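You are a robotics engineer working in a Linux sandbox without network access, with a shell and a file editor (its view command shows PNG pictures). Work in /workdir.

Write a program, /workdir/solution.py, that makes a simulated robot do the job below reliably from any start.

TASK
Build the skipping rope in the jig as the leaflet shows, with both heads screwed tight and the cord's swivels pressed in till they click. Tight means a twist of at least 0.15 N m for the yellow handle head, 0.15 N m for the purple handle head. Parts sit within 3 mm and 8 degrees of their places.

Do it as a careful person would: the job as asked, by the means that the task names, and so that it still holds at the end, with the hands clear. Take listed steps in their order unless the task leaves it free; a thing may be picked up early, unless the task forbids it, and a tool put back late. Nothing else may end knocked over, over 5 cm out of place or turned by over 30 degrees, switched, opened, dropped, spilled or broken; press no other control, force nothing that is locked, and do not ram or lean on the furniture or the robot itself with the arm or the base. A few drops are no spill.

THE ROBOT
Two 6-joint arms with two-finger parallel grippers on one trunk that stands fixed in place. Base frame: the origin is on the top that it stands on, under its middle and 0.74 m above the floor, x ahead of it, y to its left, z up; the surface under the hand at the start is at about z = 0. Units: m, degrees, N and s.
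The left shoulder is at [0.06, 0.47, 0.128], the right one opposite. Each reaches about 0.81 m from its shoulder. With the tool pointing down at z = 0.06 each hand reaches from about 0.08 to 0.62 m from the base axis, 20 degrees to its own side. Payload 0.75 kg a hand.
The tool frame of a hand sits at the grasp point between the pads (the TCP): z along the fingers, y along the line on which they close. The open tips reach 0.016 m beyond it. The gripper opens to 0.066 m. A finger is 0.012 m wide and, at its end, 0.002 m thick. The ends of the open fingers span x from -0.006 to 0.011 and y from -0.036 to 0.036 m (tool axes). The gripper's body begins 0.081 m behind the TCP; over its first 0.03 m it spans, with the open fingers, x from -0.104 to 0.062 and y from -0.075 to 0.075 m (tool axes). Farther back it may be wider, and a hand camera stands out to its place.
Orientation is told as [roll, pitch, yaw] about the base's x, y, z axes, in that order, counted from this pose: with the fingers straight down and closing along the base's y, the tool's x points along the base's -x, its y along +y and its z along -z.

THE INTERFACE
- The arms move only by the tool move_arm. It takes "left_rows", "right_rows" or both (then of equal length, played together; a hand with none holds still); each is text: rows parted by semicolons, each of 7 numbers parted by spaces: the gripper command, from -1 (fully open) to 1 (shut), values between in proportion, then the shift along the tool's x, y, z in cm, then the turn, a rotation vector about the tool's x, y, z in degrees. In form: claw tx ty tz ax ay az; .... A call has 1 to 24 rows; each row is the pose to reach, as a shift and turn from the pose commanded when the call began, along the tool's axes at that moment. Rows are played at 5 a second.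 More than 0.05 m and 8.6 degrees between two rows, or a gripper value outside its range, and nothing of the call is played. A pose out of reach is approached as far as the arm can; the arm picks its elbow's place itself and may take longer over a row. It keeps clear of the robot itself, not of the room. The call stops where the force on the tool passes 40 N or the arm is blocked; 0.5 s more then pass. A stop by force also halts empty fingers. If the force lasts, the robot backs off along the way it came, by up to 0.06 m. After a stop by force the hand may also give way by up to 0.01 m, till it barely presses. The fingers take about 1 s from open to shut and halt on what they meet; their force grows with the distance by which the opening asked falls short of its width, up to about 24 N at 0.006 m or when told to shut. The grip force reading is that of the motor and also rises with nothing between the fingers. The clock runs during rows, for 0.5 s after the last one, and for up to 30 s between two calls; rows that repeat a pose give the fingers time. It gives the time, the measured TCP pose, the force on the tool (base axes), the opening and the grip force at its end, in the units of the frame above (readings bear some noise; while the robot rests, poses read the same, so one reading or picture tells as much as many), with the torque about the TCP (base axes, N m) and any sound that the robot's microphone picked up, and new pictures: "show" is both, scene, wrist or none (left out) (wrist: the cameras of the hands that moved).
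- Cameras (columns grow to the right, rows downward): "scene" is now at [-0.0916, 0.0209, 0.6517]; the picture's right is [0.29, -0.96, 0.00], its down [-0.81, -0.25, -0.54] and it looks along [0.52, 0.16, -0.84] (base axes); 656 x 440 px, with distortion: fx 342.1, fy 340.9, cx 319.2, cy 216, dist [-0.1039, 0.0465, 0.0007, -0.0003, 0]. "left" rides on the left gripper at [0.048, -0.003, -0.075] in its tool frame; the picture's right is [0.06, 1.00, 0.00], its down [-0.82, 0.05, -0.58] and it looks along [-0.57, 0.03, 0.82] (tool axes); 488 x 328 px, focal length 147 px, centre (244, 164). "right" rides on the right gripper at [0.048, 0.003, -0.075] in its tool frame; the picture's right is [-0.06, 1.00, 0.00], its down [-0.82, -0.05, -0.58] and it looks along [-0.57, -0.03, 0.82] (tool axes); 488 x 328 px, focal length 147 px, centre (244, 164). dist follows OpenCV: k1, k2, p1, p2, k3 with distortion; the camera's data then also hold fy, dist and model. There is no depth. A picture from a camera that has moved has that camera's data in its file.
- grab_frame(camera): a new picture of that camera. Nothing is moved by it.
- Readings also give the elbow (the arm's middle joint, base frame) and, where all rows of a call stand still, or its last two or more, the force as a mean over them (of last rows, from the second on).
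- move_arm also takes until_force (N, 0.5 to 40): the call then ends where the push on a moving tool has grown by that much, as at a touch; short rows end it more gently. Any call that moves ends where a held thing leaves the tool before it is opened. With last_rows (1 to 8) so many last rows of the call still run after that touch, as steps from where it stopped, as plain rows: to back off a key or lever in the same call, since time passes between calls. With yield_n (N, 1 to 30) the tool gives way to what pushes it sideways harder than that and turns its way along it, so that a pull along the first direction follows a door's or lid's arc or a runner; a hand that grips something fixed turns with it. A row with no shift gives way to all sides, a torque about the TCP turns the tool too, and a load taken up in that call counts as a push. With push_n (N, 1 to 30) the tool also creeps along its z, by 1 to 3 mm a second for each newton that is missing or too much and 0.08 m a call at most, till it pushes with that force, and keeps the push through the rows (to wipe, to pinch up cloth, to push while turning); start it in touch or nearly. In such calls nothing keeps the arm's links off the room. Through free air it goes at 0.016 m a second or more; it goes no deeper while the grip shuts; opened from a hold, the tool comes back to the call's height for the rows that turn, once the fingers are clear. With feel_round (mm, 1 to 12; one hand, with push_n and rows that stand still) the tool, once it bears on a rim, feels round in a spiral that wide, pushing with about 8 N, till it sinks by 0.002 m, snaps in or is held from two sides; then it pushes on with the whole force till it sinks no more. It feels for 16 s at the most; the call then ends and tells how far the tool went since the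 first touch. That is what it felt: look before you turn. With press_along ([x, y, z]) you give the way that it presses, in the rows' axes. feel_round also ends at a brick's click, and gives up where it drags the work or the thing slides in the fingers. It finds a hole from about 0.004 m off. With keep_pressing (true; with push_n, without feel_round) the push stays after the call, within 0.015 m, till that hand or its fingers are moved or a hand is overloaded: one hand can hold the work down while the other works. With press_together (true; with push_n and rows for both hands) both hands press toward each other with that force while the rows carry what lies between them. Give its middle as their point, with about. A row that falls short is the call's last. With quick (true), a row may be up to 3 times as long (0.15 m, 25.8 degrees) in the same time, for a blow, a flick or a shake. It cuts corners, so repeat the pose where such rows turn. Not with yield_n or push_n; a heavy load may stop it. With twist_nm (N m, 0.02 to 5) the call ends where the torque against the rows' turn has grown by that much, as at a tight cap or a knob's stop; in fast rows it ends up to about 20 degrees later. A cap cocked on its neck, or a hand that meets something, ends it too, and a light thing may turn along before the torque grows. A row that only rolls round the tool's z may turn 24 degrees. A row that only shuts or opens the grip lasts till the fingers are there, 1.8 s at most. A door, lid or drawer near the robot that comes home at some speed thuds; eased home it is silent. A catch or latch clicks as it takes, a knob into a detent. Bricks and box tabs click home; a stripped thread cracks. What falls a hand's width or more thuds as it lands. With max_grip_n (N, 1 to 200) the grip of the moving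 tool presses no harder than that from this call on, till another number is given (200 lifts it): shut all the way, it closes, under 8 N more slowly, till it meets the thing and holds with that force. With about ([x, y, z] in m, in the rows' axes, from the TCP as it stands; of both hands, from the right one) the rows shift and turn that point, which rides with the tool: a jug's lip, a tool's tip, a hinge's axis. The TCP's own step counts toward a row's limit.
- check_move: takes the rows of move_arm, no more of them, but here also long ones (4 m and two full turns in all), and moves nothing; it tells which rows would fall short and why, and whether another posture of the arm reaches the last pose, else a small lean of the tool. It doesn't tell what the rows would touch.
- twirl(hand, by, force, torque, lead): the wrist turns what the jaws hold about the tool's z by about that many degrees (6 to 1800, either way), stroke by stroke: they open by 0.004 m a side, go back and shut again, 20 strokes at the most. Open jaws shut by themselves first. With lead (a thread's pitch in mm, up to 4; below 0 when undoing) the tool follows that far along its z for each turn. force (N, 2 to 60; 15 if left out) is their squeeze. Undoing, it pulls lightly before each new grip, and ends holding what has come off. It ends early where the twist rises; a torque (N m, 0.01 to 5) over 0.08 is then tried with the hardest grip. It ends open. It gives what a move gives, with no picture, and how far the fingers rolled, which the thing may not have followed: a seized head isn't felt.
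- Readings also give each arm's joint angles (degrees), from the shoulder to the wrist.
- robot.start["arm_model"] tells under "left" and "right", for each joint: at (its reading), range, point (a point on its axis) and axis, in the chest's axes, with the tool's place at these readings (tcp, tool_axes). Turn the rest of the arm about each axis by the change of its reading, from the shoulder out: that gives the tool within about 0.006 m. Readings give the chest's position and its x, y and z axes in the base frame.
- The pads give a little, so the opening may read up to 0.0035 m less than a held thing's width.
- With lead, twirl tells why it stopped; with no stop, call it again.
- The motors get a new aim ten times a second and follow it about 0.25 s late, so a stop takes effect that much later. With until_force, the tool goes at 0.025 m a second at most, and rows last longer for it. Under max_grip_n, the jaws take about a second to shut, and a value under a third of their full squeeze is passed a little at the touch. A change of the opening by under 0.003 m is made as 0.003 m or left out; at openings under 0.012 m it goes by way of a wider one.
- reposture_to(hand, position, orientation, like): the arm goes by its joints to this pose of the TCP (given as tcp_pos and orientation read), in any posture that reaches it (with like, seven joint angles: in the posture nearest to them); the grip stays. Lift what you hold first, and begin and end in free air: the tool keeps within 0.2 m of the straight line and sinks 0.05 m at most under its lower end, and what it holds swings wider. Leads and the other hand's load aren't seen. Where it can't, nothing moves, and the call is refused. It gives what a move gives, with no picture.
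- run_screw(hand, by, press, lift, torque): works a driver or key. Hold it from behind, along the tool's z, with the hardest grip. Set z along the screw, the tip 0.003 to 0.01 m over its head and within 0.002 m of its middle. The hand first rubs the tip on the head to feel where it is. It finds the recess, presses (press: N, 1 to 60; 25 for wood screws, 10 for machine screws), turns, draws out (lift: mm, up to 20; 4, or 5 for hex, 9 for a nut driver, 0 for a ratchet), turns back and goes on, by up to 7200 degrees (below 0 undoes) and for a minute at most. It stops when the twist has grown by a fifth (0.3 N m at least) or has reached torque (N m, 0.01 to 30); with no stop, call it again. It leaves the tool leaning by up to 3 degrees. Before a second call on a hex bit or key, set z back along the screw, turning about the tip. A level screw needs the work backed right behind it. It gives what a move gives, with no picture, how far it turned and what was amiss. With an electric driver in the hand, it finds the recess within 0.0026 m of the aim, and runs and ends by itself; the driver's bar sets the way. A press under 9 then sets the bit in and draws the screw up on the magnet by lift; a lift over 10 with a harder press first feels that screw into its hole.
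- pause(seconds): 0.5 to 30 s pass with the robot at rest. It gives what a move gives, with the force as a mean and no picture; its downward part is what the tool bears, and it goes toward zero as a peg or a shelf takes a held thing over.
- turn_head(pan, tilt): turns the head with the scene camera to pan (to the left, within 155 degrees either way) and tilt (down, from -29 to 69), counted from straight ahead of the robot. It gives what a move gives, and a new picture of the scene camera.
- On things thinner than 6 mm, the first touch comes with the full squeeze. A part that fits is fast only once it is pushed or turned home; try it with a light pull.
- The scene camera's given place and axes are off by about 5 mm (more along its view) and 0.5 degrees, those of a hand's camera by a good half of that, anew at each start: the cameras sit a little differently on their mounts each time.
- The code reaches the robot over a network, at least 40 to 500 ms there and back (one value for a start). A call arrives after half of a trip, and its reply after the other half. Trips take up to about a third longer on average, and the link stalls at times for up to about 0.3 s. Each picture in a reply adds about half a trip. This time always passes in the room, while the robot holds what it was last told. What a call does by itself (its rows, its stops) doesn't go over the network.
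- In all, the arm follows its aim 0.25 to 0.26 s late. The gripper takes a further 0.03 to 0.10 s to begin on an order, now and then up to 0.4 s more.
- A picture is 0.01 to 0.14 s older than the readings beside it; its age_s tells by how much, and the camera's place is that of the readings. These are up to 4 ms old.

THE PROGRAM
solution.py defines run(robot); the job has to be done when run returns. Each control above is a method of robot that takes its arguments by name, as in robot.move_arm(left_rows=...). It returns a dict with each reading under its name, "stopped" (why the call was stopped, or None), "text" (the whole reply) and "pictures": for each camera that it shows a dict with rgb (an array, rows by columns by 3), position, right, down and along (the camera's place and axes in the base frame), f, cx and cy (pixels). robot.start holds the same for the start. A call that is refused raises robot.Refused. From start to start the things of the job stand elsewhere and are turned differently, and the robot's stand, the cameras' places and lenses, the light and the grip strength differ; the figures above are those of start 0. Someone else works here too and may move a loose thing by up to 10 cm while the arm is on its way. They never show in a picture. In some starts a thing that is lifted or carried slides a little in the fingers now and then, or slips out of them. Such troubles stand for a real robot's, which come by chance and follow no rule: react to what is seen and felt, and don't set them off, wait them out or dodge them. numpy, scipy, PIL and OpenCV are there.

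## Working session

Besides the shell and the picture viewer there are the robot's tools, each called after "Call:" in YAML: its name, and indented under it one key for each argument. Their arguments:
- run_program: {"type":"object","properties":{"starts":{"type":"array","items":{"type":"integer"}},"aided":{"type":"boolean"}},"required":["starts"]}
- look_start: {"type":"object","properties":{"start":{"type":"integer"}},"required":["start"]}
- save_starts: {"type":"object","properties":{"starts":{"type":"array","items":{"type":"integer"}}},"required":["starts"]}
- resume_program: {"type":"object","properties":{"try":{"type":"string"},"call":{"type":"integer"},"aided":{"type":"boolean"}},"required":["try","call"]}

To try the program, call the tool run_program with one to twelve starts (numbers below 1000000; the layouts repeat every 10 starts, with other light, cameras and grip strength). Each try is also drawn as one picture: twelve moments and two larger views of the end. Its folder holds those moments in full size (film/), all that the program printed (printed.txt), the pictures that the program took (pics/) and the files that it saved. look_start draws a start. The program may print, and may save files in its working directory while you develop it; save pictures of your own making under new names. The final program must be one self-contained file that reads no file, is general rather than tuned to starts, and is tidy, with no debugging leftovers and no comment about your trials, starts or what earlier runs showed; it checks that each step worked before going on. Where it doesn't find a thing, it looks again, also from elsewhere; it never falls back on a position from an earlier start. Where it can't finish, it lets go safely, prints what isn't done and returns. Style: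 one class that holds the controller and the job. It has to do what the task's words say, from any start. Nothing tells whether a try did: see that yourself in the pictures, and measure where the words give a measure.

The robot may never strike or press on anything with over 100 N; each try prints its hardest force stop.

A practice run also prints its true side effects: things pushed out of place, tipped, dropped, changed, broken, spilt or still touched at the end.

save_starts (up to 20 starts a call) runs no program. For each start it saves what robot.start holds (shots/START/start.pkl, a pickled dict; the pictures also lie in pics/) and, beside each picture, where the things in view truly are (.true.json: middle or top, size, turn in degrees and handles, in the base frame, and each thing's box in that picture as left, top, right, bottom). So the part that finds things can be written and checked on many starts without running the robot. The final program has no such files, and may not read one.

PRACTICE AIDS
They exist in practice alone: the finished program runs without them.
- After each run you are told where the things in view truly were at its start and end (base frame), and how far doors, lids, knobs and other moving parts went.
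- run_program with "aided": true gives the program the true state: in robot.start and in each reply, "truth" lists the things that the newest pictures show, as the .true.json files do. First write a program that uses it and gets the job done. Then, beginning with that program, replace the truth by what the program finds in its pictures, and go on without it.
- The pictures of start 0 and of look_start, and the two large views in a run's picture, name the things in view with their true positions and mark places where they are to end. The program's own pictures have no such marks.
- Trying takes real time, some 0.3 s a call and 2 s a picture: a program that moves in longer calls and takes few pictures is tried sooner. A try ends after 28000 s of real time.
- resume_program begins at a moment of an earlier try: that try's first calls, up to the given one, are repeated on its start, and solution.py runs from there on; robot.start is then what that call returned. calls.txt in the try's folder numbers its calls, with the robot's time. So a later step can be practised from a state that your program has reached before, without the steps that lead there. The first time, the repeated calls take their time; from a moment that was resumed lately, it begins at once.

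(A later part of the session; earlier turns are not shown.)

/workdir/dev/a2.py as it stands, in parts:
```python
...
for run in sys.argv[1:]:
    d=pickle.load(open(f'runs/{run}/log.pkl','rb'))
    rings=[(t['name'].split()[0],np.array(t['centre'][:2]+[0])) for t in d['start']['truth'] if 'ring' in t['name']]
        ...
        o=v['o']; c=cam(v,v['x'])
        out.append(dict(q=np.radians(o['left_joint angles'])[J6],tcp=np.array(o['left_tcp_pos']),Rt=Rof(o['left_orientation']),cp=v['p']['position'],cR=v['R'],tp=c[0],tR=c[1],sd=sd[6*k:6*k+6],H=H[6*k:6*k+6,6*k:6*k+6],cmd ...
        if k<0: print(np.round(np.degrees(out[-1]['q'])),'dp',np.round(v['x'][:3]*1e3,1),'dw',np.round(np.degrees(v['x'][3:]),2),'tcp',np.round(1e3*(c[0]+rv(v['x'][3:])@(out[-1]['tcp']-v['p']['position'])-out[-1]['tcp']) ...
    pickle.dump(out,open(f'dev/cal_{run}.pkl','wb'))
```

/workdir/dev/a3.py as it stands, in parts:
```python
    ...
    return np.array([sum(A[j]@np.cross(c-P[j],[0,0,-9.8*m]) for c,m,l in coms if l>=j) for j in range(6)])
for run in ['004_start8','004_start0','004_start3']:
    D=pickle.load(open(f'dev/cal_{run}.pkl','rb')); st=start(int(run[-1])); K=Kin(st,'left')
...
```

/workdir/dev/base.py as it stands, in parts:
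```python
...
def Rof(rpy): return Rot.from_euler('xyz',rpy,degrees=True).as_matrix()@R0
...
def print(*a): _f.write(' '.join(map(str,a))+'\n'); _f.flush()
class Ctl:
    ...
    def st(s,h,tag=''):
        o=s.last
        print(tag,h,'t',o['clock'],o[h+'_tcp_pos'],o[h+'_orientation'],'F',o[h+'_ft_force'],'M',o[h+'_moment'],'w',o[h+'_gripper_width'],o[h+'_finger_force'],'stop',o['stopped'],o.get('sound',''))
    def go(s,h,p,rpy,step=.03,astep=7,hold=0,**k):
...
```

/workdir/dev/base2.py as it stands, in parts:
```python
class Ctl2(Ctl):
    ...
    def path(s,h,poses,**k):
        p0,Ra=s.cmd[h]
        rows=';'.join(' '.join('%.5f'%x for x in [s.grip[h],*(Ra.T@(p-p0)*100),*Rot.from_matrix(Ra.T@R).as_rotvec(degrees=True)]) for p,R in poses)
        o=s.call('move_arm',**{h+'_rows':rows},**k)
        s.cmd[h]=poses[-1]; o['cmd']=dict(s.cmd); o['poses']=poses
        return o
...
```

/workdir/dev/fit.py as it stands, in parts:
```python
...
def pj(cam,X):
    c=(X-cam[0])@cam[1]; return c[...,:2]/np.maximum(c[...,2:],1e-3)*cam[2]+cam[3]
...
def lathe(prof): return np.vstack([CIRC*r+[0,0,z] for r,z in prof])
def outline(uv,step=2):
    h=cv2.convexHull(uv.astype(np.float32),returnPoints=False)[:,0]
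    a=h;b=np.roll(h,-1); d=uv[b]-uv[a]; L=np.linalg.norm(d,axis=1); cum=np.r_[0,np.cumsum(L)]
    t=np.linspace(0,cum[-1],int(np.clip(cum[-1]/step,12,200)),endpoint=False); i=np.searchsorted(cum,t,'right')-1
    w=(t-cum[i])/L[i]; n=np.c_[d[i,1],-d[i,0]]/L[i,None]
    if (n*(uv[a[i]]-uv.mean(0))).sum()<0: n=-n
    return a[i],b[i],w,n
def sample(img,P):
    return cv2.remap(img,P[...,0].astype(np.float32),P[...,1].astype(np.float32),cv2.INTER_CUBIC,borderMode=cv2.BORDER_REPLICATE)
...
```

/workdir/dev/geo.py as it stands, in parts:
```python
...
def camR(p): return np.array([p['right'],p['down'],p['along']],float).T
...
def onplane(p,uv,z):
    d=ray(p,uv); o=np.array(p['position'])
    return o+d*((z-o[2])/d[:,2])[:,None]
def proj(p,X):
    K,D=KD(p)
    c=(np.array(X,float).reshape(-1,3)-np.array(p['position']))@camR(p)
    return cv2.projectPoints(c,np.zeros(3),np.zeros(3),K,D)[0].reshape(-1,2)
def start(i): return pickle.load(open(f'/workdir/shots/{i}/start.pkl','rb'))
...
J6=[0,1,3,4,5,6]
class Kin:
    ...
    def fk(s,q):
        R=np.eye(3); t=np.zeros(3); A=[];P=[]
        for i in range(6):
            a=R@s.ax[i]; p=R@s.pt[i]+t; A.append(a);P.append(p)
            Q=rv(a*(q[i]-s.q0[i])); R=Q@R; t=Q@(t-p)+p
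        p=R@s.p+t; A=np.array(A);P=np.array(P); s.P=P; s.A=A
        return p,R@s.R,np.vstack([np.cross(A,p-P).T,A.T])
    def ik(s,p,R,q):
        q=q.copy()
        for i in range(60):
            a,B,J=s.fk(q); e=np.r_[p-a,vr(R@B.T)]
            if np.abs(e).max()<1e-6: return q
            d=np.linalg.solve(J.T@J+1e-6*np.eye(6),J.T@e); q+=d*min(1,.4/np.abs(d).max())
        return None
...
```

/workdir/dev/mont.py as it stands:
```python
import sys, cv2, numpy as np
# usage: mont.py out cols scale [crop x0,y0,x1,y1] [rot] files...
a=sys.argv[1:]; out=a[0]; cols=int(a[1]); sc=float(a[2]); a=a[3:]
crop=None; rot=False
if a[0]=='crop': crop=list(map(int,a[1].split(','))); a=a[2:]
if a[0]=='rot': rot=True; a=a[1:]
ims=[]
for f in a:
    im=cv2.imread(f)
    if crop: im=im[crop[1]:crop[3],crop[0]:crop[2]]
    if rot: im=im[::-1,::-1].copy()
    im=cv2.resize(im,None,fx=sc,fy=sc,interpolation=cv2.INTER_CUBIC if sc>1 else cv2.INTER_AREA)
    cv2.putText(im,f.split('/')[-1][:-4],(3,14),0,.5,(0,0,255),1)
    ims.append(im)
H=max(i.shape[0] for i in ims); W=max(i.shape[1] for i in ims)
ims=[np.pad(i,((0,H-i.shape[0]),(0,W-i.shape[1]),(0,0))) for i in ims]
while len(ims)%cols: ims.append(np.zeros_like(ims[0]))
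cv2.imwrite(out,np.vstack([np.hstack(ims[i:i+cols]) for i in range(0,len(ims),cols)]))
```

View /workdir/v/a.png

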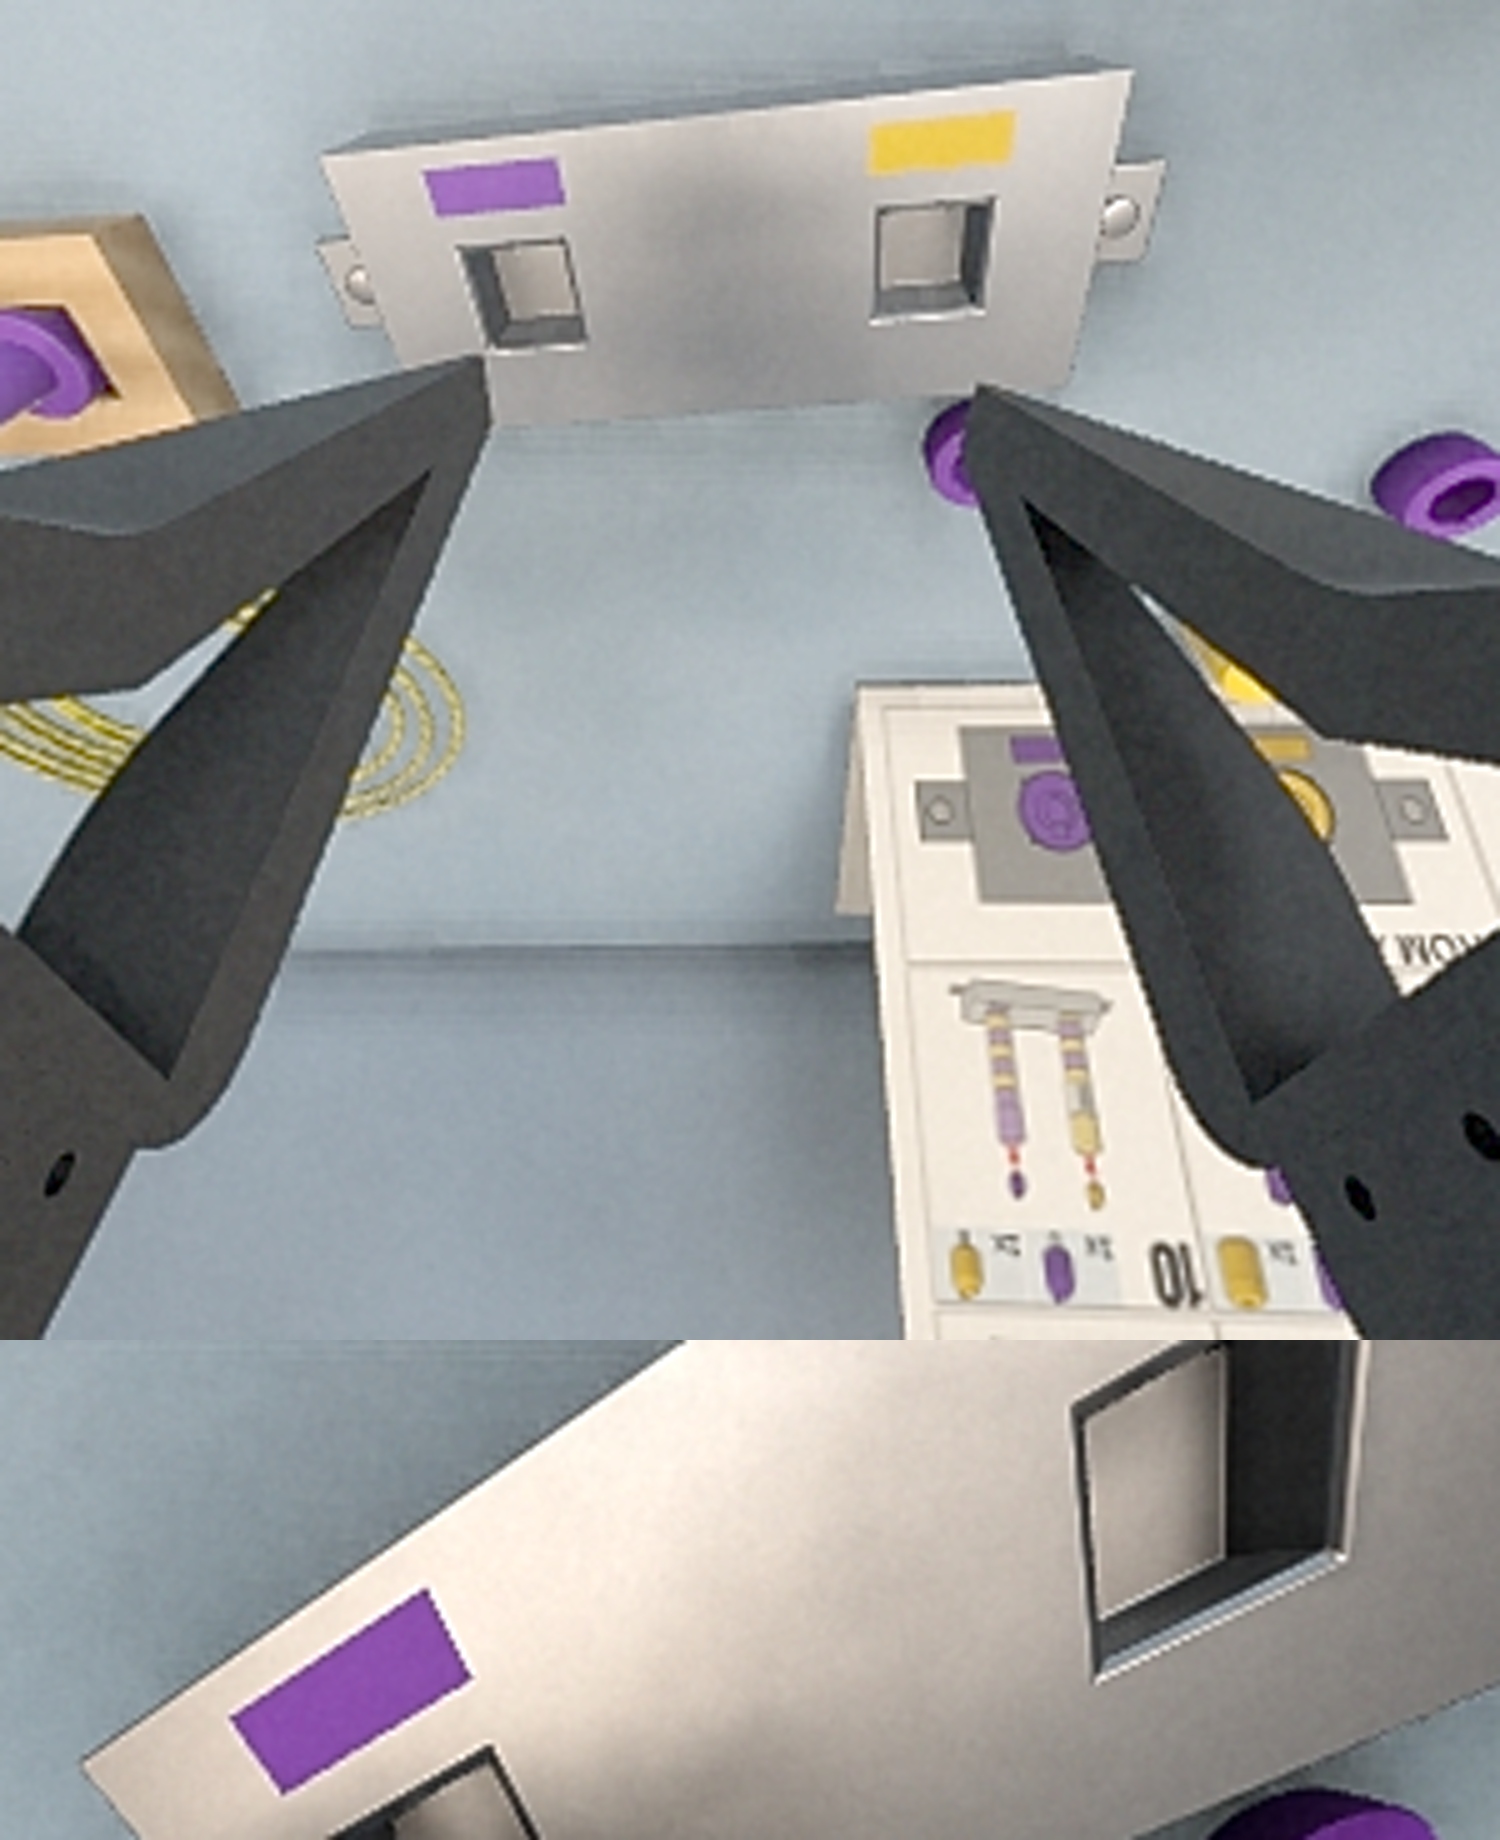

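```bash
cd /workdir; cat > /tmp/f.py <<'EOF'
import sys; sys.path.insert(0,'dev')
from fit import *
d=pickle.load(open('runs/005_start18/log.pkl','rb'))
for h in ('left','right'):
    A=[];B=[]
    for n,k,o in d['log']:
        if n=='move_arm': last=o
        if n=='grab_frame' and h in o['pictures']:
            p=o['pictures'][h]; R=Rof(last[h+'_orientation']); A.append(R.T@(p['position']-last[h+'_tcp_pos'])); B.append(R.T@camR(p))
    print(h,np.median(A,0)*1e3,np.std(A,0)*1e3,np.median(B,0).T.ravel())
    if h=='left': cam=(np.median(A,0),np.median(B,0),146.9,np.array([243.5,163.5]))
px=lambda X,Y:np.array([100+(X+.5)/5-.5,60+(Y+.5)/5-.5])
for a,b in [((484,353),(978,383)),((473,354),(989,384)),((491,420),(966,452)),((240,1070),(1172,1095)),((431,468),(1024,497)),((167,1078),(1256,1102)),((130,533),(1340,592))]:
    s=least_squares(lambda x:np.r_[pj(cam,x*[1,-1,1])-px(*a),pj(cam,x)-px(*b)],[0,.03,0.]); print(s.x*1e3,s.fun)
# colours after white balance on the table
for i in range(0,20,2):
    st=start(i)
    for c in ('scene','left'):
        p=st['pictures'][c]; T=json.load(open(f'shots/{i}/pics/000_{c}.true.json'))['things']; im=p['rgb'].astype(np.float32)
        g=np.array([[x,y,0] for x in np.linspace(.2,.5,20) for y in np.linspace(0,.6,20)]); uv=proj(p,g); uv=uv[(uv>0).all(1)&(uv<im.shape[1::-1]).all(1)]
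        tb=np.median(sample(im,uv[None])[0],0); out=[]
        for nm,offs in [('yellow foam',CIRC*.012+[0,0,.008]),('purple foam',CIRC*.012+[0,0,.008]),('counter',CIRC*.012+[0,0,.017]),('swivel',CIRC*.02+[0,0,-.006])]:
            X=np.array([np.array(t['centre'])+offs for t in T if nm in t['name']])
            if len(X): out.append(np.median(sample(im,proj(p,X)[None]-.5)[0],0).round().astype(int))
        print(i,c,tb.round(),*out)
EOF
python3 /tmp/f.py
```

```text
left [ 47.8626  -3.7131 -75.1272] [0.4187 0.3067 0.214 ] [ 0.0589  0.9983  0.0019 -0.8164  0.0491 -0.5753 -0.5743  0.0324  0.8179]
right [ 47.8089   2.5586 -74.53  ] [0.3019 0.2325 0.1809] [-0.0605  0.9982  0.002  -0.8173 -0.0484 -0.5742 -0.573  -0.0363  0.8187]
[11.5747 30.2033  8.7794] [-0.0131  0.2349  0.0134 -0.2401]
[11.823  31.2421  7.9058] [-0.0065  0.1158  0.0066 -0.1185]
[ 5.6925 28.442   2.3464] [-0.0359  0.6782  0.0366 -0.6926]
[-20.9844  36.4168 -53.5237] [-0.0055  0.2274  0.0058 -0.2369]
[ 4.8574 32.6604 -6.7491] [ 0.0058 -0.1131 -0.0059  0.1161]
[-10.0386  35.5612 -57.3603] [ 0.005  -0.2088 -0.0053  0.2191]
[ 18.4287  39.167  -37.9501] [-0.008   0.1684  0.0084 -0.1777]
0 scene [140. 151. 153.] [150 114  10] [ 84  39 109] [178 166 152] [171 129  79]
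0 left [147. 159. 163.] [144 157 157] [143 156 161] [124 135 137] [138  67 179]
2 scene [137. 149. 154.] [158 124  22] [69 34 96] [169 159 146] [229 179 116]
2 left [151. 161. 167.] [117 115  58] [132 140 153] [120 130 133] [112 121 126]
4 scene [147. 158. 162.] [131 136  93] [104  78 126] [107 113 116] [235 180 113]
4 left [165. 185. 192.] [182 178  89] [125 102 161] [137 147 147] [186 209 218]
6 scene [122. 132. 140.] [108  99  29] [76 43 99] [132 131 126] [191 143  89]
6 left [144. 158. 171.] [131 143 147] [136 149 164] [145 158 170] [156 110 113]
8 scene [133. 150. 166.] [153 148  71] [ 96  62 140] [184 183 180] [206 162 112]
8 left [166. 186. 203.] [161 173 174] [136 155 177] [42 46 50] [167 164 168]
10 scene [143. 164. 189.] [189 172  91] [111  75 168] [240 239 241] [233 191 135]
10 left [172. 189. 203.] [161 174 187] [154 170 186] [39 40 42] [212 235 254]
12 scene [117. 128. 133.] [164 132  39] [ 83  49 109] [168 160 145] [191 146  92]
12 left [127. 135. 135.] [118 123  92] [111 114 126] [ 99 105 105] [131 140 141]
14 scene [136. 151. 151.] [130 136  97] [101  70 125] [107 118 113] [207 163  96]
14 left [162. 175. 180.] [164 171  76] [122  96 145] [151 163 167] [183 198 202]
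16 scene [135. 152. 163.] [129 139 119] [108  89 133] [120 131 137] [226 178 113]
16 left [141. 160. 174.] [129 146 154] [140 160 176] [31 34 36] [137 100 113]
18 scene [113. 128. 135.] [115 132 129] [108 117 136] [137 135 129] [184 144  88]
18 left [146. 159. 164.] [133 140 100] [121 131 141] [112 117 116] [147 138 108]
```

```bash
cd /workdir; cat > dev/a4.py <<'EOF'
import sys; sys.path.insert(0,'dev')
from fit import *
LUM=np.array([.299,.587,.114],np.float32)
def score(S,col):
    r,g,b=S[...,0],S[...,1],S[...,2]; s=S.max(-1)+20
    return (g-b)/s/.55 if col=='yellow' else ((r+b)/2-g)/s/.42
def edges2(img,uv,n,col,rng,mode):
    t=np.arange(-rng-4.5,rng+4.51,.25); S=sample(img,uv[:,None]+n[:,None]*t[None,:,None]); m=score(S,col); r=np.arange(len(uv))
    k=np.arange(18,len(t)-18); mc=np.clip(m,0,1)
    c=mc[:,k-3]+mc[:,k-6]-mc[:,k+3]-mc[:,k+6]; j=k[c.argmax(1)]
    good=(c.max(1)>.7)&(S[r,j+10].max(1)>60)
    win=j[:,None]+np.arange(-14,15); W=S[r[:,None],win]; tt=t[win]
    F=W[:,5:8].mean(1); B=W[:,21:24].mean(1)
    def cen(y,lo=.5):
        g=y[:,4:]-y[:,:-4]; g=g[:,4:-4]; g=np.maximum(g-lo*g.max(1,keepdims=True),0)+1e-9; return (g*tt[:,6:-6]).sum(1)/g.sum(1)
    def half(y,a=6):
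        y=y[:,a:-a]; y=np.clip((y-y[:,:1])/(y[:,-1:]-y[:,:1]+1e-9),0,1); y=np.clip((y-.5)*2+.5,0,1); return tt[:,-a-1]+.125-y.sum(1)*.25
    dot=lambda W,d:(W*d[:,None]).sum(2)
    if mode=='proj': e=cen(dot(W,B-F))
    if mode=='projh': e=half(dot(W,B-F))
    if mode=='projlin': e=half(dot(np.abs(W)**2.2,B-F))
    nf=F/np.linalg.norm(F,axis=1)[:,None]; nb=B/np.linalg.norm(B,axis=1)[:,None]
    pb=nb-nf*(nf*nb).sum(1)[:,None]; pa=nf-nb*(nf*nb).sum(1)[:,None]
    if mode=='b': e=cen(dot(W,pb))
    if mode=='bh': e=half(dot(W,pb))
    if mode=='a': e=cen(-dot(W,pa))
    if mode=='ah': e=half(-dot(W,pa),4)
    if mode=='ch': e=cen(W[...,2 if col=='yellow' else 1])
    if mode=='chh': e=half(W[...,2 if col=='yellow' else 1])
    if mode=='score': e=half(-m[r[:,None],win],4)
    return e,good&(uv[:,0]>4)&(uv[:,1]>4)&(uv[:,0]<img.shape[1]-5)&(uv[:,1]<img.shape[0]-5)
for run in ['004_start8','004_start0','004_start3']:
    d=pickle.load(open(f'runs/{run}/log.pkl','rb')); D=pickle.load(open(f'dev/cal_{run}.pkl','rb'))
    rings=[(t['name'].split()[0],np.array(t['centre'][:2]+[0])) for t in d['start']['truth'] if 'ring' in t['name']]
    P=[o['pictures']['left'] for n,k,o in d['log'] if n=='grab_frame']
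    M=lathe([(.014,0),(.015,.001),(.015,.016),(.014,.017)])
    for mode in ['proj','projh','projlin','b','bh','a','ah','ch','chh','score']:
        res={'yellow':[],'purple':[]}
        for v in D:
            p=[p for p in P if (p['position']==v['cp']).all()][0]; img=p['rgb'].astype(np.float32); c=(v['tp'],v['tR'],146.9,np.array([243.5,163.5]))
            for i,(col,X) in enumerate(rings):
                if ((X-c[0])@c[1])[2]<.04: continue
                uv=pj(c,M+X); a,b,w,n=outline(uv,1.5); u=uv[a]*(1-w[:,None])+uv[b]*w[:,None]
                t,ok=edges2(img,u,n,col,1.5,mode)
                if ok.mean()>.9:
                    A=np.c_[n,np.ones(len(n))][ok]; s=np.linalg.lstsq(A,t[ok],rcond=None)[0]; res[col].append([*s,np.std(t[ok]-A@s),np.sqrt(cv2.contourArea(u.astype(np.float32))/np.pi)])
        print(run[-1],'%-8s'%mode,*['%s n%d shift sd %.2f %.2f bias %.2f+-%.2f slope %.3f rough %.2f |'%(c[0],len(r),*np.std(r,0)[:2],np.mean(r,0)[2],np.std(r,0)[2],np.polyfit(np.array(r)[:,4],np.array(r)[:,2],1)[0],np.median(r,0)[3]) for c,r in res.items()])
EOF
python3 dev/a4.py
```

```text
8 proj     y n70 shift sd 0.32 0.33 bias -0.71+-0.13 slope 0.005 rough 0.26 | p n75 shift sd 0.27 0.26 bias -0.51+-0.14 slope -0.001 rough 0.21 |
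8 projh    y n70 shift sd 0.26 0.29 bias -0.67+-0.11 slope 0.001 rough 0.21 | p n75 shift sd 0.30 0.26 bias -0.44+-0.11 slope -0.011 rough 0.20 |
8 projlin  y n70 shift sd 0.33 0.33 bias -0.51+-0.16 slope 0.006 rough 0.26 | p n75 shift sd 0.29 0.26 bias -0.23+-0.10 slope -0.013 rough 0.20 |
8 b        y n70 shift sd 0.45 0.42 bias -0.78+-0.11 slope -0.011 rough 0.25 | p n75 shift sd 0.23 0.21 bias -0.51+-0.10 slope -0.017 rough 0.17 |
8 bh       y n70 shift sd 0.32 0.35 bias -0.68+-0.12 slope -0.011 rough 0.20 | p n75 shift sd 0.23 0.22 bias -0.51+-0.11 slope -0.018 rough 0.17 |
8 a        y n70 shift sd 0.48 0.37 bias -0.94+-0.18 slope -0.013 rough 0.29 | p n75 shift sd 0.30 0.38 bias -0.85+-0.18 slope -0.035 rough 0.23 |
8 ah       y n70 shift sd 0.46 0.35 bias -0.83+-0.18 slope -0.021 rough 0.27 | p n75 shift sd 0.32 0.39 bias -0.78+-0.22 slope -0.048 rough 0.23 |
8 ch       y n70 shift sd 0.59 0.51 bias -0.89+-0.11 slope -0.007 rough 0.34 | p n75 shift sd 0.25 0.22 bias -0.49+-0.12 slope -0.011 rough 0.20 |
8 chh      y n70 shift sd 0.41 0.40 bias -0.72+-0.13 slope -0.010 rough 0.26 | p n75 shift sd 0.27 0.24 bias -0.45+-0.12 slope -0.014 rough 0.21 |
8 score    y n70 shift sd 0.27 0.28 bias -0.65+-0.22 slope -0.017 rough 0.25 | p n75 shift sd 0.21 0.26 bias -0.74+-0.21 slope -0.027 rough 0.24 |
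0 proj     y n99 shift sd 0.26 0.26 bias -0.43+-0.11 slope 0.003 rough 0.26 | p n86 shift sd 0.21 0.23 bias -0.26+-0.08 slope -0.005 rough 0.19 |
0 projh    y n99 shift sd 0.24 0.25 bias -0.38+-0.09 slope -0.001 rough 0.20 | p n86 shift sd 0.21 0.23 bias -0.21+-0.09 slope -0.008 rough 0.18 |
0 projlin  y n99 shift sd 0.28 0.28 bias -0.36+-0.18 slope 0.010 rough 0.33 | p n86 shift sd 0.21 0.23 bias -0.12+-0.08 slope -0.011 rough 0.20 |
0 b        y n99 shift sd 0.28 0.27 bias -0.25+-0.14 slope -0.020 rough 0.30 | p n86 shift sd 0.21 0.23 bias -0.24+-0.07 slope -0.009 rough 0.17 |
0 bh       y n99 shift sd 0.24 0.24 bias -0.16+-0.13 slope -0.022 rough 0.25 | p n86 shift sd 0.20 0.23 bias -0.24+-0.08 slope -0.009 rough 0.16 |
0 a        y n99 shift sd 0.34 0.35 bias -0.66+-0.11 slope -0.011 rough 0.22 | p n86 shift sd 0.36 0.38 bias -0.62+-0.10 slope -0.010 rough 0.20 |
0 ah       y n99 shift sd 0.31 0.33 bias -0.56+-0.12 slope -0.019 rough 0.20 | p n86 shift sd 0.38 0.41 bias -0.55+-0.12 slope -0.019 rough 0.19 |
0 ch       y n99 shift sd 0.31 0.31 bias -0.26+-0.18 slope -0.020 rough 0.37 | p n86 shift sd 0.20 0.23 bias -0.24+-0.08 slope -0.008 rough 0.18 |
0 chh      y n99 shift sd 0.26 0.26 bias -0.10+-0.18 slope -0.028 rough 0.33 | p n86 shift sd 0.20 0.23 bias -0.21+-0.09 slope -0.008 rough 0.19 |
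0 score    y n99 shift sd 0.23 0.26 bias -0.20+-0.16 slope -0.028 rough 0.20 | p n86 shift sd 0.26 0.26 bias -0.41+-0.12 slope -0.004 rough 0.19 |
3 proj     y n98 shift sd 0.26 0.25 bias -0.61+-0.16 slope 0.007 rough 0.25 | p n97 shift sd 0.29 0.23 bias -0.37+-0.10 slope -0.012 rough 0.19 |
3 projh    y n98 shift sd 0.21 0.19 bias -0.58+-0.11 slope 0.001 rough 0.18 | p n97 shift sd 0.33 0.26 bias -0.32+-0.10 slope -0.015 rough 0.18 |
3 projlin  y n98 shift sd 0.30 0.24 bias -0.46+-0.19 slope 0.005 rough 0.31 | p n97 shift sd 0.32 0.25 bias -0.16+-0.09 slope -0.015 rough 0.18 |
3 b        y n98 shift sd 0.41 0.34 bias -0.63+-0.14 slope -0.013 rough 0.29 | p n97 shift sd 0.28 0.22 bias -0.39+-0.10 slope -0.015 rough 0.16 |
3 bh       y n98 shift sd 0.28 0.22 bias -0.53+-0.12 slope -0.014 rough 0.24 | p n97 shift sd 0.29 0.23 bias -0.39+-0.10 slope -0.016 rough 0.15 |
3 a        y n98 shift sd 0.34 0.34 bias -0.83+-0.14 slope -0.016 rough 0.26 | p n97 shift sd 0.29 0.29 bias -0.74+-0.14 slope -0.012 rough 0.21 |
3 ah       y n98 shift sd 0.33 0.34 bias -0.71+-0.15 slope -0.029 rough 0.24 | p n97 shift sd 0.31 0.31 bias -0.70+-0.16 slope -0.024 rough 0.21 |
3 ch       y n98 shift sd 0.53 0.44 bias -0.73+-0.15 slope -0.009 rough 0.38 | p n97 shift sd 0.29 0.22 bias -0.36+-0.11 slope -0.015 rough 0.18 |
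3 chh      y n98 shift sd 0.36 0.29 bias -0.55+-0.13 slope -0.015 rough 0.31 | p n97 shift sd 0.32 0.25 bias -0.33+-0.12 slope -0.017 rough 0.18 |
3 score    y n98 shift sd 0.14 0.15 bias -0.48+-0.17 slope -0.021 rough 0.24 | p n97 shift sd 0.23 0.20 bias -0.60+-0.18 slope -0.020 rough 0.20 |
```

```bash
cd /workdir; cat > dev/bundle.py <<'EOF'
import sys; sys.path.insert(0,'/workdir/dev')
from fit import *
def rv(w): return cv2.Rodrigues(np.array(w,float))[0]
import geo; geo.rv=rv
def T(p=(0,0,0),R=np.eye(3)):
    M=np.eye(4); M[:3,:3]=R; M[:3,3]=p; return M
def nudge(v): return T(v[:3],rv(v[3:6]))
def app(M,X): return X@M[:3,:3].T+M[:3,3]
def tone(S,col):
    r,g,b=S[...,0],S[...,1],S[...,2]; s=S.max(-1)+20
    if col=='yellow': return np.clip(((g-b)/s-.1)/.5,0,1)
    if col=='purple': return np.clip((np.minimum(r*1.15,b)-g)/s/.3,0,1)
    if col=='wood': return np.clip((r-b)/s/.3,0,1)
    if col=='dark': return np.clip((150-s)/70,0,1)
def edges3(img,uv,n,col,rng):
    t=np.arange(-rng-3,rng+3.01,.25); S=sample(img,uv[:,None]+n[:,None]*t[None,:,None]); r=np.arange(len(uv))
    k=np.arange(12,len(t)-12)
    if col=='any':
        c=np.linalg.norm(S[:,k-3]+S[:,k-6]-S[:,k+3]-S[:,k+6],axis=2)/70
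    else:
        m=tone(S,col); c=m[:,k-3]+m[:,k-6]-m[:,k+3]-m[:,k+6]
    j=k[c.argmax(1)]; good=(c.max(1)>.7)&(S[r,j+10].max(1)>60)&(j>k[0])&(j<k[-1])
    win=j[:,None]+np.arange(-9,10); W=S[r[:,None],win]
    def half(y):
        y=(y-y[:,:1])/(y[:,-1:]-y[:,:1]+1e-9); return t[j+9]+.125-np.clip(2*y-.5,0,1).sum(1)*.25
    e=half((W*(W[:,-2]-W[:,1])[:,None]).sum(2))
    if col in('yellow','purple'): e=(e+half(m[r[:,None],win]))/2
    return e,good&(uv[:,0]>4)&(uv[:,1]>4)&(uv[:,0]<img.shape[1]-5)&(uv[:,1]<img.shape[0]-5)
def rect(x0,x1,y0,y1,zs): return np.array([[x,y,z] for x in(x0,x1) for y in(y0,y1) for z in zs])
D0=dict(rr=15,rh=17,rc=1,jl=85,jw=33,jw2=33,jh=30,lx=47.5,lw=14,l0=16,l1=26,kl=120,kl2=120,kw=30,kh=20,cr=8,ct=7,ch=137,cs=125,fr=15,f0=16,f1=20,hr=15.5,hh=38,hc=2,hc2=2,sr=8.5,s0=9,s1=30,sc=2,sc2=3,nr=16,nh=34,ni=9,ri=9,
   ax=8,ay=1.5,az=16,dx=20,dy=20,dz=-30,bx=-2,by=0,bz=15,cx=-20,cy=2,cz=-40)
FIX=['rr','rh','ch','hh','nh','s1','s0','fr','f0','az','dz','bz','cz']
def shapes(D):
    d=type('D',(),{k:v/1e3 for k,v in D.items()})
    f=np.array([[d.ax,d.ay,d.az],[d.dx,d.dy,d.dz],[d.bx,d.by,d.bz],[d.cx,d.cy,d.cz]])
    return dict(ring=[(lathe([(d.rr-d.rc,0),(d.rr,d.rc),(d.rr,d.rh-d.rc),(d.rr-d.rc,d.rh)]),None),(lathe([(d.ri,d.rh)]),'any')],
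      head=[(lathe([(d.hr,0),(d.hr,d.hh-d.hc2),(d.hr-d.hc,d.hh)]),None)],
      counter=[(lathe([(d.nr,0),(d.nr,d.nh)]),'any'),(lathe([(d.ni,d.nh)]),'any')],
      core=[(lathe([(d.fr,d.f0),(d.fr,d.f1)]),None),(lathe([(d.cr,d.f1),(d.cr,d.cs),(d.ct,d.ch)]),None)],
      swivel=[(lathe([(d.sr,d.s0+.002),(d.sr,d.s1-d.sc2),(d.sr-d.sc,d.s1)]),None)],
      jig=[(rect(-d.jl,d.jl,-d.jw,d.jw,[d.jh]),'any'),(rect(-d.lx-d.lw,-d.lx+d.lw,-d.l1,-d.l0,[d.jh]),'yellow'),(rect(d.lx-d.lw,d.lx+d.lw,-d.l1,-d.l0,[d.jh]),'purple')],
      rack=[(rect(-d.kl,d.kl2,-d.kw,d.kw,[0,d.kh]),'wood')],fa=[(f,'dark')],fb=[(f*[1,-1,1],'dark')])
run=sys.argv[1]; d=pickle.load(open(f'runs/{run}/log.pkl','rb')); st=d['start']
K={h:Kin(st,h) for h in('left','right')}
cp=lambda p:T(p['position'],Rot.from_matrix(camR(p)).as_matrix())
mount={h:np.linalg.inv(T(st[h+'_tcp_pos'],Rof(st[h+'_orientation'])))@cp(st['pictures'][h]) for h in K}
X={};S={};B={}
for h in K: X[h]=np.zeros(15); S[h]=np.r_[.02,.02,.02,.05,.05,.05,[.004]*3,[.002]*3,[.005]*3]; X[h+'b']=np.zeros(5); S[h+'b']=np.full(5,.5)
TN=['yellow','purple','wood','dark','any']
def body(name,kind,col,p,yaw,sig): B[name]=(kind,col,T(p,rv([0,0,np.radians(yaw)]))); X[name]=np.zeros(6); S[name]=np.array(sig,float)
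for i,t in enumerate(st['truth']):
    kind=t['name'].split()[-1]; tl=.01 if kind in('core','swivel') else 0
    body(f'{kind}{i}',kind,t['name'].split()[0],[*t['centre'][:2],t['foot_top_z'][0]],0,[.0003,.0003,0,tl,tl,0])
    if t['name']=='yellow handle core':
        a=np.radians(t['yaw']); u=np.array([np.cos(a),np.sin(a),0]); c=np.r_[t['centre'][:2],0]+u*.03
        body('rack','rack',None,c,t['yaw'],[.0003,.0003,0,0,0,.01]); body('ps','swivel','purple',c+u*.09+[0,0,.011],0,[.001,.001,0,.01,.01,0])
sc=st['pictures']['scene']; body('jig','jig',None,[.293,.132,0],-89,[.01,.01,0,0,0,.1])
X['D']=np.zeros(len(D0)); S['D']=np.array([0 if k in FIX else 3. for k in D0])
V=[]
for n,k,o in d['log']:
    if n=='move_arm': last=o
    if n=='grab_frame':
        h=k['camera']; p=o['pictures'][h]; M=cp(p)@np.linalg.inv(mount[h])
        V.append(dict(h=h,p=p,q=K[h].ik(M[:3,3],M[:3,:3],np.radians(last[h+'_joint angles'])[J6]),w=last[h+'_gripper_width'],img=p['rgb'].astype(np.float32)))
def view(v,X):
    h=v['h']; x=X[h]; p,R,_=K[h].fk(v['q']+x[:6]); tool=T(p+x[6:9],R); C=tool@mount[h]@nudge(x[9:])
    return tool,(C[:3,3],C[:3,:3],146.9,np.array([243.5,163.5]))
def bpose(name,X,tool,v):
    if name in('fa','fb'): return tool@T([0,v['w']/2*(1 if name=='fa' else -1),0])
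    M=B[name][2]; return T(M[:3,3]+X[name][:3],rv(X[name][3:])@M[:3,:3])
SH=lambda X:shapes({k:D0[k]+x for k,x in zip(D0,X['D'])})
def measure(v,rng,draw=None):
    tool,c=view(v,X); sh=SH(X); P=[]
    for name,(kind,col,_) in list(B.items())+[('fa',('fa',0,0)),('fb',('fb',0,0))]:
        M=bpose(name,X,tool,v)
        for i,(pts,tn) in enumerate(sh[kind]):
            W=app(M,pts); z=((W-c[0])@c[1])[:,2]
            if z.min()<.02: continue
            uv=pj(c,W)
            if (uv.max(0)<0).any() or (uv.min(0)>[488,328]).any(): continue
            a,b,w,n=outline(uv); u=uv[a]*(1-w[:,None])+uv[b]*w[:,None]
            P.append(dict(name=name,kind=kind,i=i,tn=tn or col,a=a,b=b,w=w,n=n,u=u,hull=cv2.convexHull(uv.astype(np.float32))))
    dark=cv2.dilate(cv2.morphologyEx(((v['img'].max(2)<80)&(tone(v['img'],'purple')<.3)).astype(np.uint8),cv2.MORPH_OPEN,np.ones((9,9))),np.ones((7,7)))
    O=[]
    for p in P:
        e,ok=edges3(v['img'],p['u'],p['n'],p['tn'],rng if p['kind'] in('jig','rack','fa','fb') or p['tn']!='any' else 1.5)
        if p['kind'] in('fa','fb'): ok&=(p['a']//2==p['b']//2)&(v['w']>.01)
        else:
            ok&=sample(dark.astype(np.float32),p['u'][None])[0]<.1
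            for o in P:
                if o is not p and (o['kind'] in('fa','fb','core') and not (o['name']==p['name'] and 0)):
                    ok&=np.array([cv2.pointPolygonTest(o['hull'],tuple(map(float,u)),True)<-2 for u in p['u']])
            if p['i']==1 and p['kind'] in('ring','counter') and (len(ok)<22 or rng>2): ok[:]=False
        if draw is not None:
            for u,g,ee,n in zip(p['u'],ok,e,p['n']): cv2.circle(draw,tuple(np.round((u+.5)*3-.5).astype(int).clip(-9999,9999).tolist()),1,(0,255,0) if g else (0,0,255),-1)
        if ok.sum()>5: O.append(dict(p,a=p['a'][ok],b=p['b'][ok],w=p['w'][ok,None],n=p['n'][ok],t=((p['u']*p['n']).sum(1)+e)[ok]))
    v['O']=O
def resid(v,X,sh,only=None):
    tool,c=view(v,X); out=[]
    for o in v['O']:
        if only and o['name']!=only: out.append(o['r']); continue
        M=bpose(o['name'],X,tool,v); pts=sh[o['kind']][o['i']][0]
        out.append(((pj(c,app(M,pts[o['a']]))*(1-o['w'])+pj(c,app(M,pts[o['b']]))*o['w'])*o['n']).sum(1)-o['t']+X[v['h']+'b'][TN.index(o['tn'])])
    return out
idx=[(k,i) for k in X for i in range(len(X[k])) if S[k][i]>0]
def coarse(h):
    obs=[]
    for s in [12,6,3]:
        obs=[]
        for v in V:
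            if v['h']!=h: continue
            tool,c=view(v,X)
            for col in('yellow','purple'):
                n,lab,stt,cen=cv2.connectedComponentsWithStats(cv2.morphologyEx((tone(v['img'],col)>.6).astype(np.uint8),cv2.MORPH_OPEN,np.ones((3,3)))); cen=cen[1:][stt[1:,4]>20]
                if not len(cen): continue
                L=[(name,[0,0,dict(ring=.008,head=.019,swivel=.02)[k]]) for name,(k,cc,M) in B.items() if cc==col and k!='core']+[('jig',[-.0475 if col=='yellow' else .0475,-.021,.03])]
                for name,pt in L:
                    u=pj(c,app(bpose(name,X,tool,v),np.array(pt))); dd=np.linalg.norm(cen-u,axis=1)
                    if dd.min()<s*2: obs.append((v,name,np.array(pt),cen[dd.argmin()]))
        def f(z):
            Y=dict(X); Y[h]=z[:15]*S[h]; Y['jig']=z[15:]*S['jig'] if h=='left' else X['jig']; cs={id(v):view(v,Y) for v in V if v['h']==h}; f.Y=Y
            return np.r_[np.concatenate([pj(cs[id(v)][1],app(bpose(n,Y,0,v),pt))-u for v,n,pt,u in obs])/s*2,z]
        z=least_squares(f,np.r_[X[h]/S[h],X['jig']/(S['jig']+1e-12)],loss='cauchy',max_nfev=15).x; f(z); X.update(f.Y)
for h in K: coarse(h)
for rng in [6,5,4,3,2,1.5,1.5]:
    H=np.eye(len(idx)); g=np.array([X[k][i]/S[k][i] for k,i in idx]); sh=SH(X); Ys=[]
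    for k,i in idx:
        Y=dict(X); Y[k]=X[k].copy(); Y[k][i]+=S[k][i]*1e-3; Ys.append((Y,SH(Y) if k=='D' else sh))
    R={}
    for v in V:
        measure(v,rng); r=resid(v,X,sh)
        for o,rr in zip(v['O'],r): o['r']=rr; R.setdefault((o['kind'],o['i']),[]).append(rr)
        r0=np.concatenate(r); Jm=np.array([(np.concatenate(resid(v,Y,s_,k if k in B else None))-r0)*1e3 for (Y,s_),(k,i) in zip(Ys,idx)]).T; a=0
        for o in v['O']:
            rr=o['r']; J=Jm[a:a+len(rr)]; a+=len(rr); w=1/(1+(rr/(.25*rng))**2)/(.25*rng)**2; U=np.c_[o['n'],np.ones(len(rr))]*.12
            Wm=np.diag(w)-(w[:,None]*U)@np.linalg.solve(np.eye(3)+U.T@(w[:,None]*U),(w[:,None]*U).T); H+=J.T@Wm@J; g+=J.T@Wm@rr
    dz=-np.linalg.solve(H,g)
    for (k,i),z in zip(idx,dz): X[k][i]+=z*S[k][i]
print({k:(len(np.concatenate(r)),round(float(np.median(np.abs(np.concatenate(r)))),2)) for k,r in R.items()})
sd=dict(zip(idx,np.sqrt(np.diag(np.linalg.inv(H)))))
print(' '.join('%s=%.2f(%.2f)'%(k,D0[k]+X['D'][i],3*sd.get(('D',i),0)) for i,k in enumerate(D0)))
un=np.r_[[57.3]*6,[1e3]*6,[57.3]*3]
for h in K: print(h,(X[h]*un).round(2),X[h+'b'].round(2),'\n  sd',(np.array([sd[h,i] for i in range(15)])*S[h]*un).round(2))
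print('jig',bpose('jig',X,0,0)[:3,3],-89+57.3*X['jig'][5])
for i,v in enumerate(V):
    im=cv2.resize(v['p']['rgb'][...,::-1],None,fx=3,fy=3,interpolation=cv2.INTER_CUBIC); measure(v,1.5,im); cv2.imwrite(f'/tmp/b{i:02d}.png',im)
pickle.dump(dict(V=[(v['p']['rgb'],view(v,X)[1]) for v in V],B={n:bpose(n,X,0,0) for n in B}),open('/tmp/bundle.pkl','wb'))
EOF
python3 - <<'EOF'
import sys; sys.path.insert(0,'/workdir/dev')
from geo import *
p=start(8)['pictures']['scene']; print(onplane(p,[[310,273],[357,287]],.03))
EOF
time python3 dev/bundle.py 005_start18
```

```text
[[0.2806 0.1902 0.03  ]
 [0.2837 0.0912 0.03  ]]
{('rack', 0): (2725, 0.25), ('ring', 0): (4527, 0.18), ('ring', 1): (1034, 0.46), ('counter', 0): (498, 0.24), ('head', 0): (1500, 0.2), ('jig', 0): (2664, 0.21), ('jig', 1): (529, 0.24), ('jig', 2): (617, 0.29), ('fa', 0): (3397, 0.12), ('fb', 0): (3541, 0.11), ('core', 0): (492, 0.3), ('core', 1): (1147, 0.19), ('swivel', 0): (570, 0.21), ('counter', 1): (53, 0.42)}
rr=15.00(0.00) rh=17.00(0.00) rc=1.50(0.03) jl=85.01(0.06) jw=34.62(0.05) jw2=33.00(3.00) jh=25.61(0.05) lx=47.98(0.05) lw=15.47(0.05) l0=19.53(0.05) l1=30.30(0.05) kl=120.43(0.33) kl2=110.55(0.33) kw=30.19(0.07) kh=20.53(0.11) cr=7.76(0.03) ct=6.31(0.06) ch=137.00(0.00) cs=124.32(0.62) fr=15.00(0.00) f0=16.00(0.00) f1=23.71(0.11) hr=15.61(0.03) hh=38.00(0.00) hc=3.38(0.10) hc2=3.06(0.08) sr=8.40(0.05) s0=9.00(0.00) s1=30.00(0.00) sc=2.40(0.15) sc2=4.34(0.20) nr=16.47(0.06) nh=34.00(0.00) ni=9.11(0.11) ri=8.81(0.04) ax=7.80(0.25) ay=3.47(0.47) az=16.00(0.00) dx=17.71(0.15) dy=21.70(0.29) dz=-30.00(0.00) bx=-2.61(0.22) by=0.84(0.25) bz=15.00(0.00) cx=-21.85(0.16) cy=5.92(0.17) cz=-40.00(0.00)
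left [ 0.18 -0.11 -0.07 -0.45 -1.97  1.31 -7.05  0.24 -0.99 -0.63 -0.44 -0.53 -0.26 -0.11 -0.01] [-0.44 -0.17 -0.38  0.36 -0.07] 
  sd [0.02 0.02 0.02 0.01 0.01 0.03 0.13 0.11 0.13 0.05 0.06 0.07 0.01 0.02 0.02]
right [ 0.12  0.24 -0.24 -0.44  0.75 -4.12  1.18 -0.49  1.75 -1.01  1.45 -2.68 -0.23  0.27  0.07] [-0.64 -0.54 -0.4   0.28  0.12] 
  sd [0.02 0.02 0.02 0.01 0.01 0.03 0.26 0.17 0.14 0.05 0.06 0.08 0.01 0.02 0.02]
jig [0.2878 0.1397 0.    ] -90.01713881216791
real	0m38.139s
user	1m2.662s
sys	0m0.626s
```

```bash
cd /workdir; python3 dev/mont.py v/a.png 2 .9 crop 300,0,1200,520 /tmp/b06.png /tmp/b12.png /tmp/b17.png /tmp/b29.png /tmp/b31.png /tmp/b33.png
```

```text
(no output)
```

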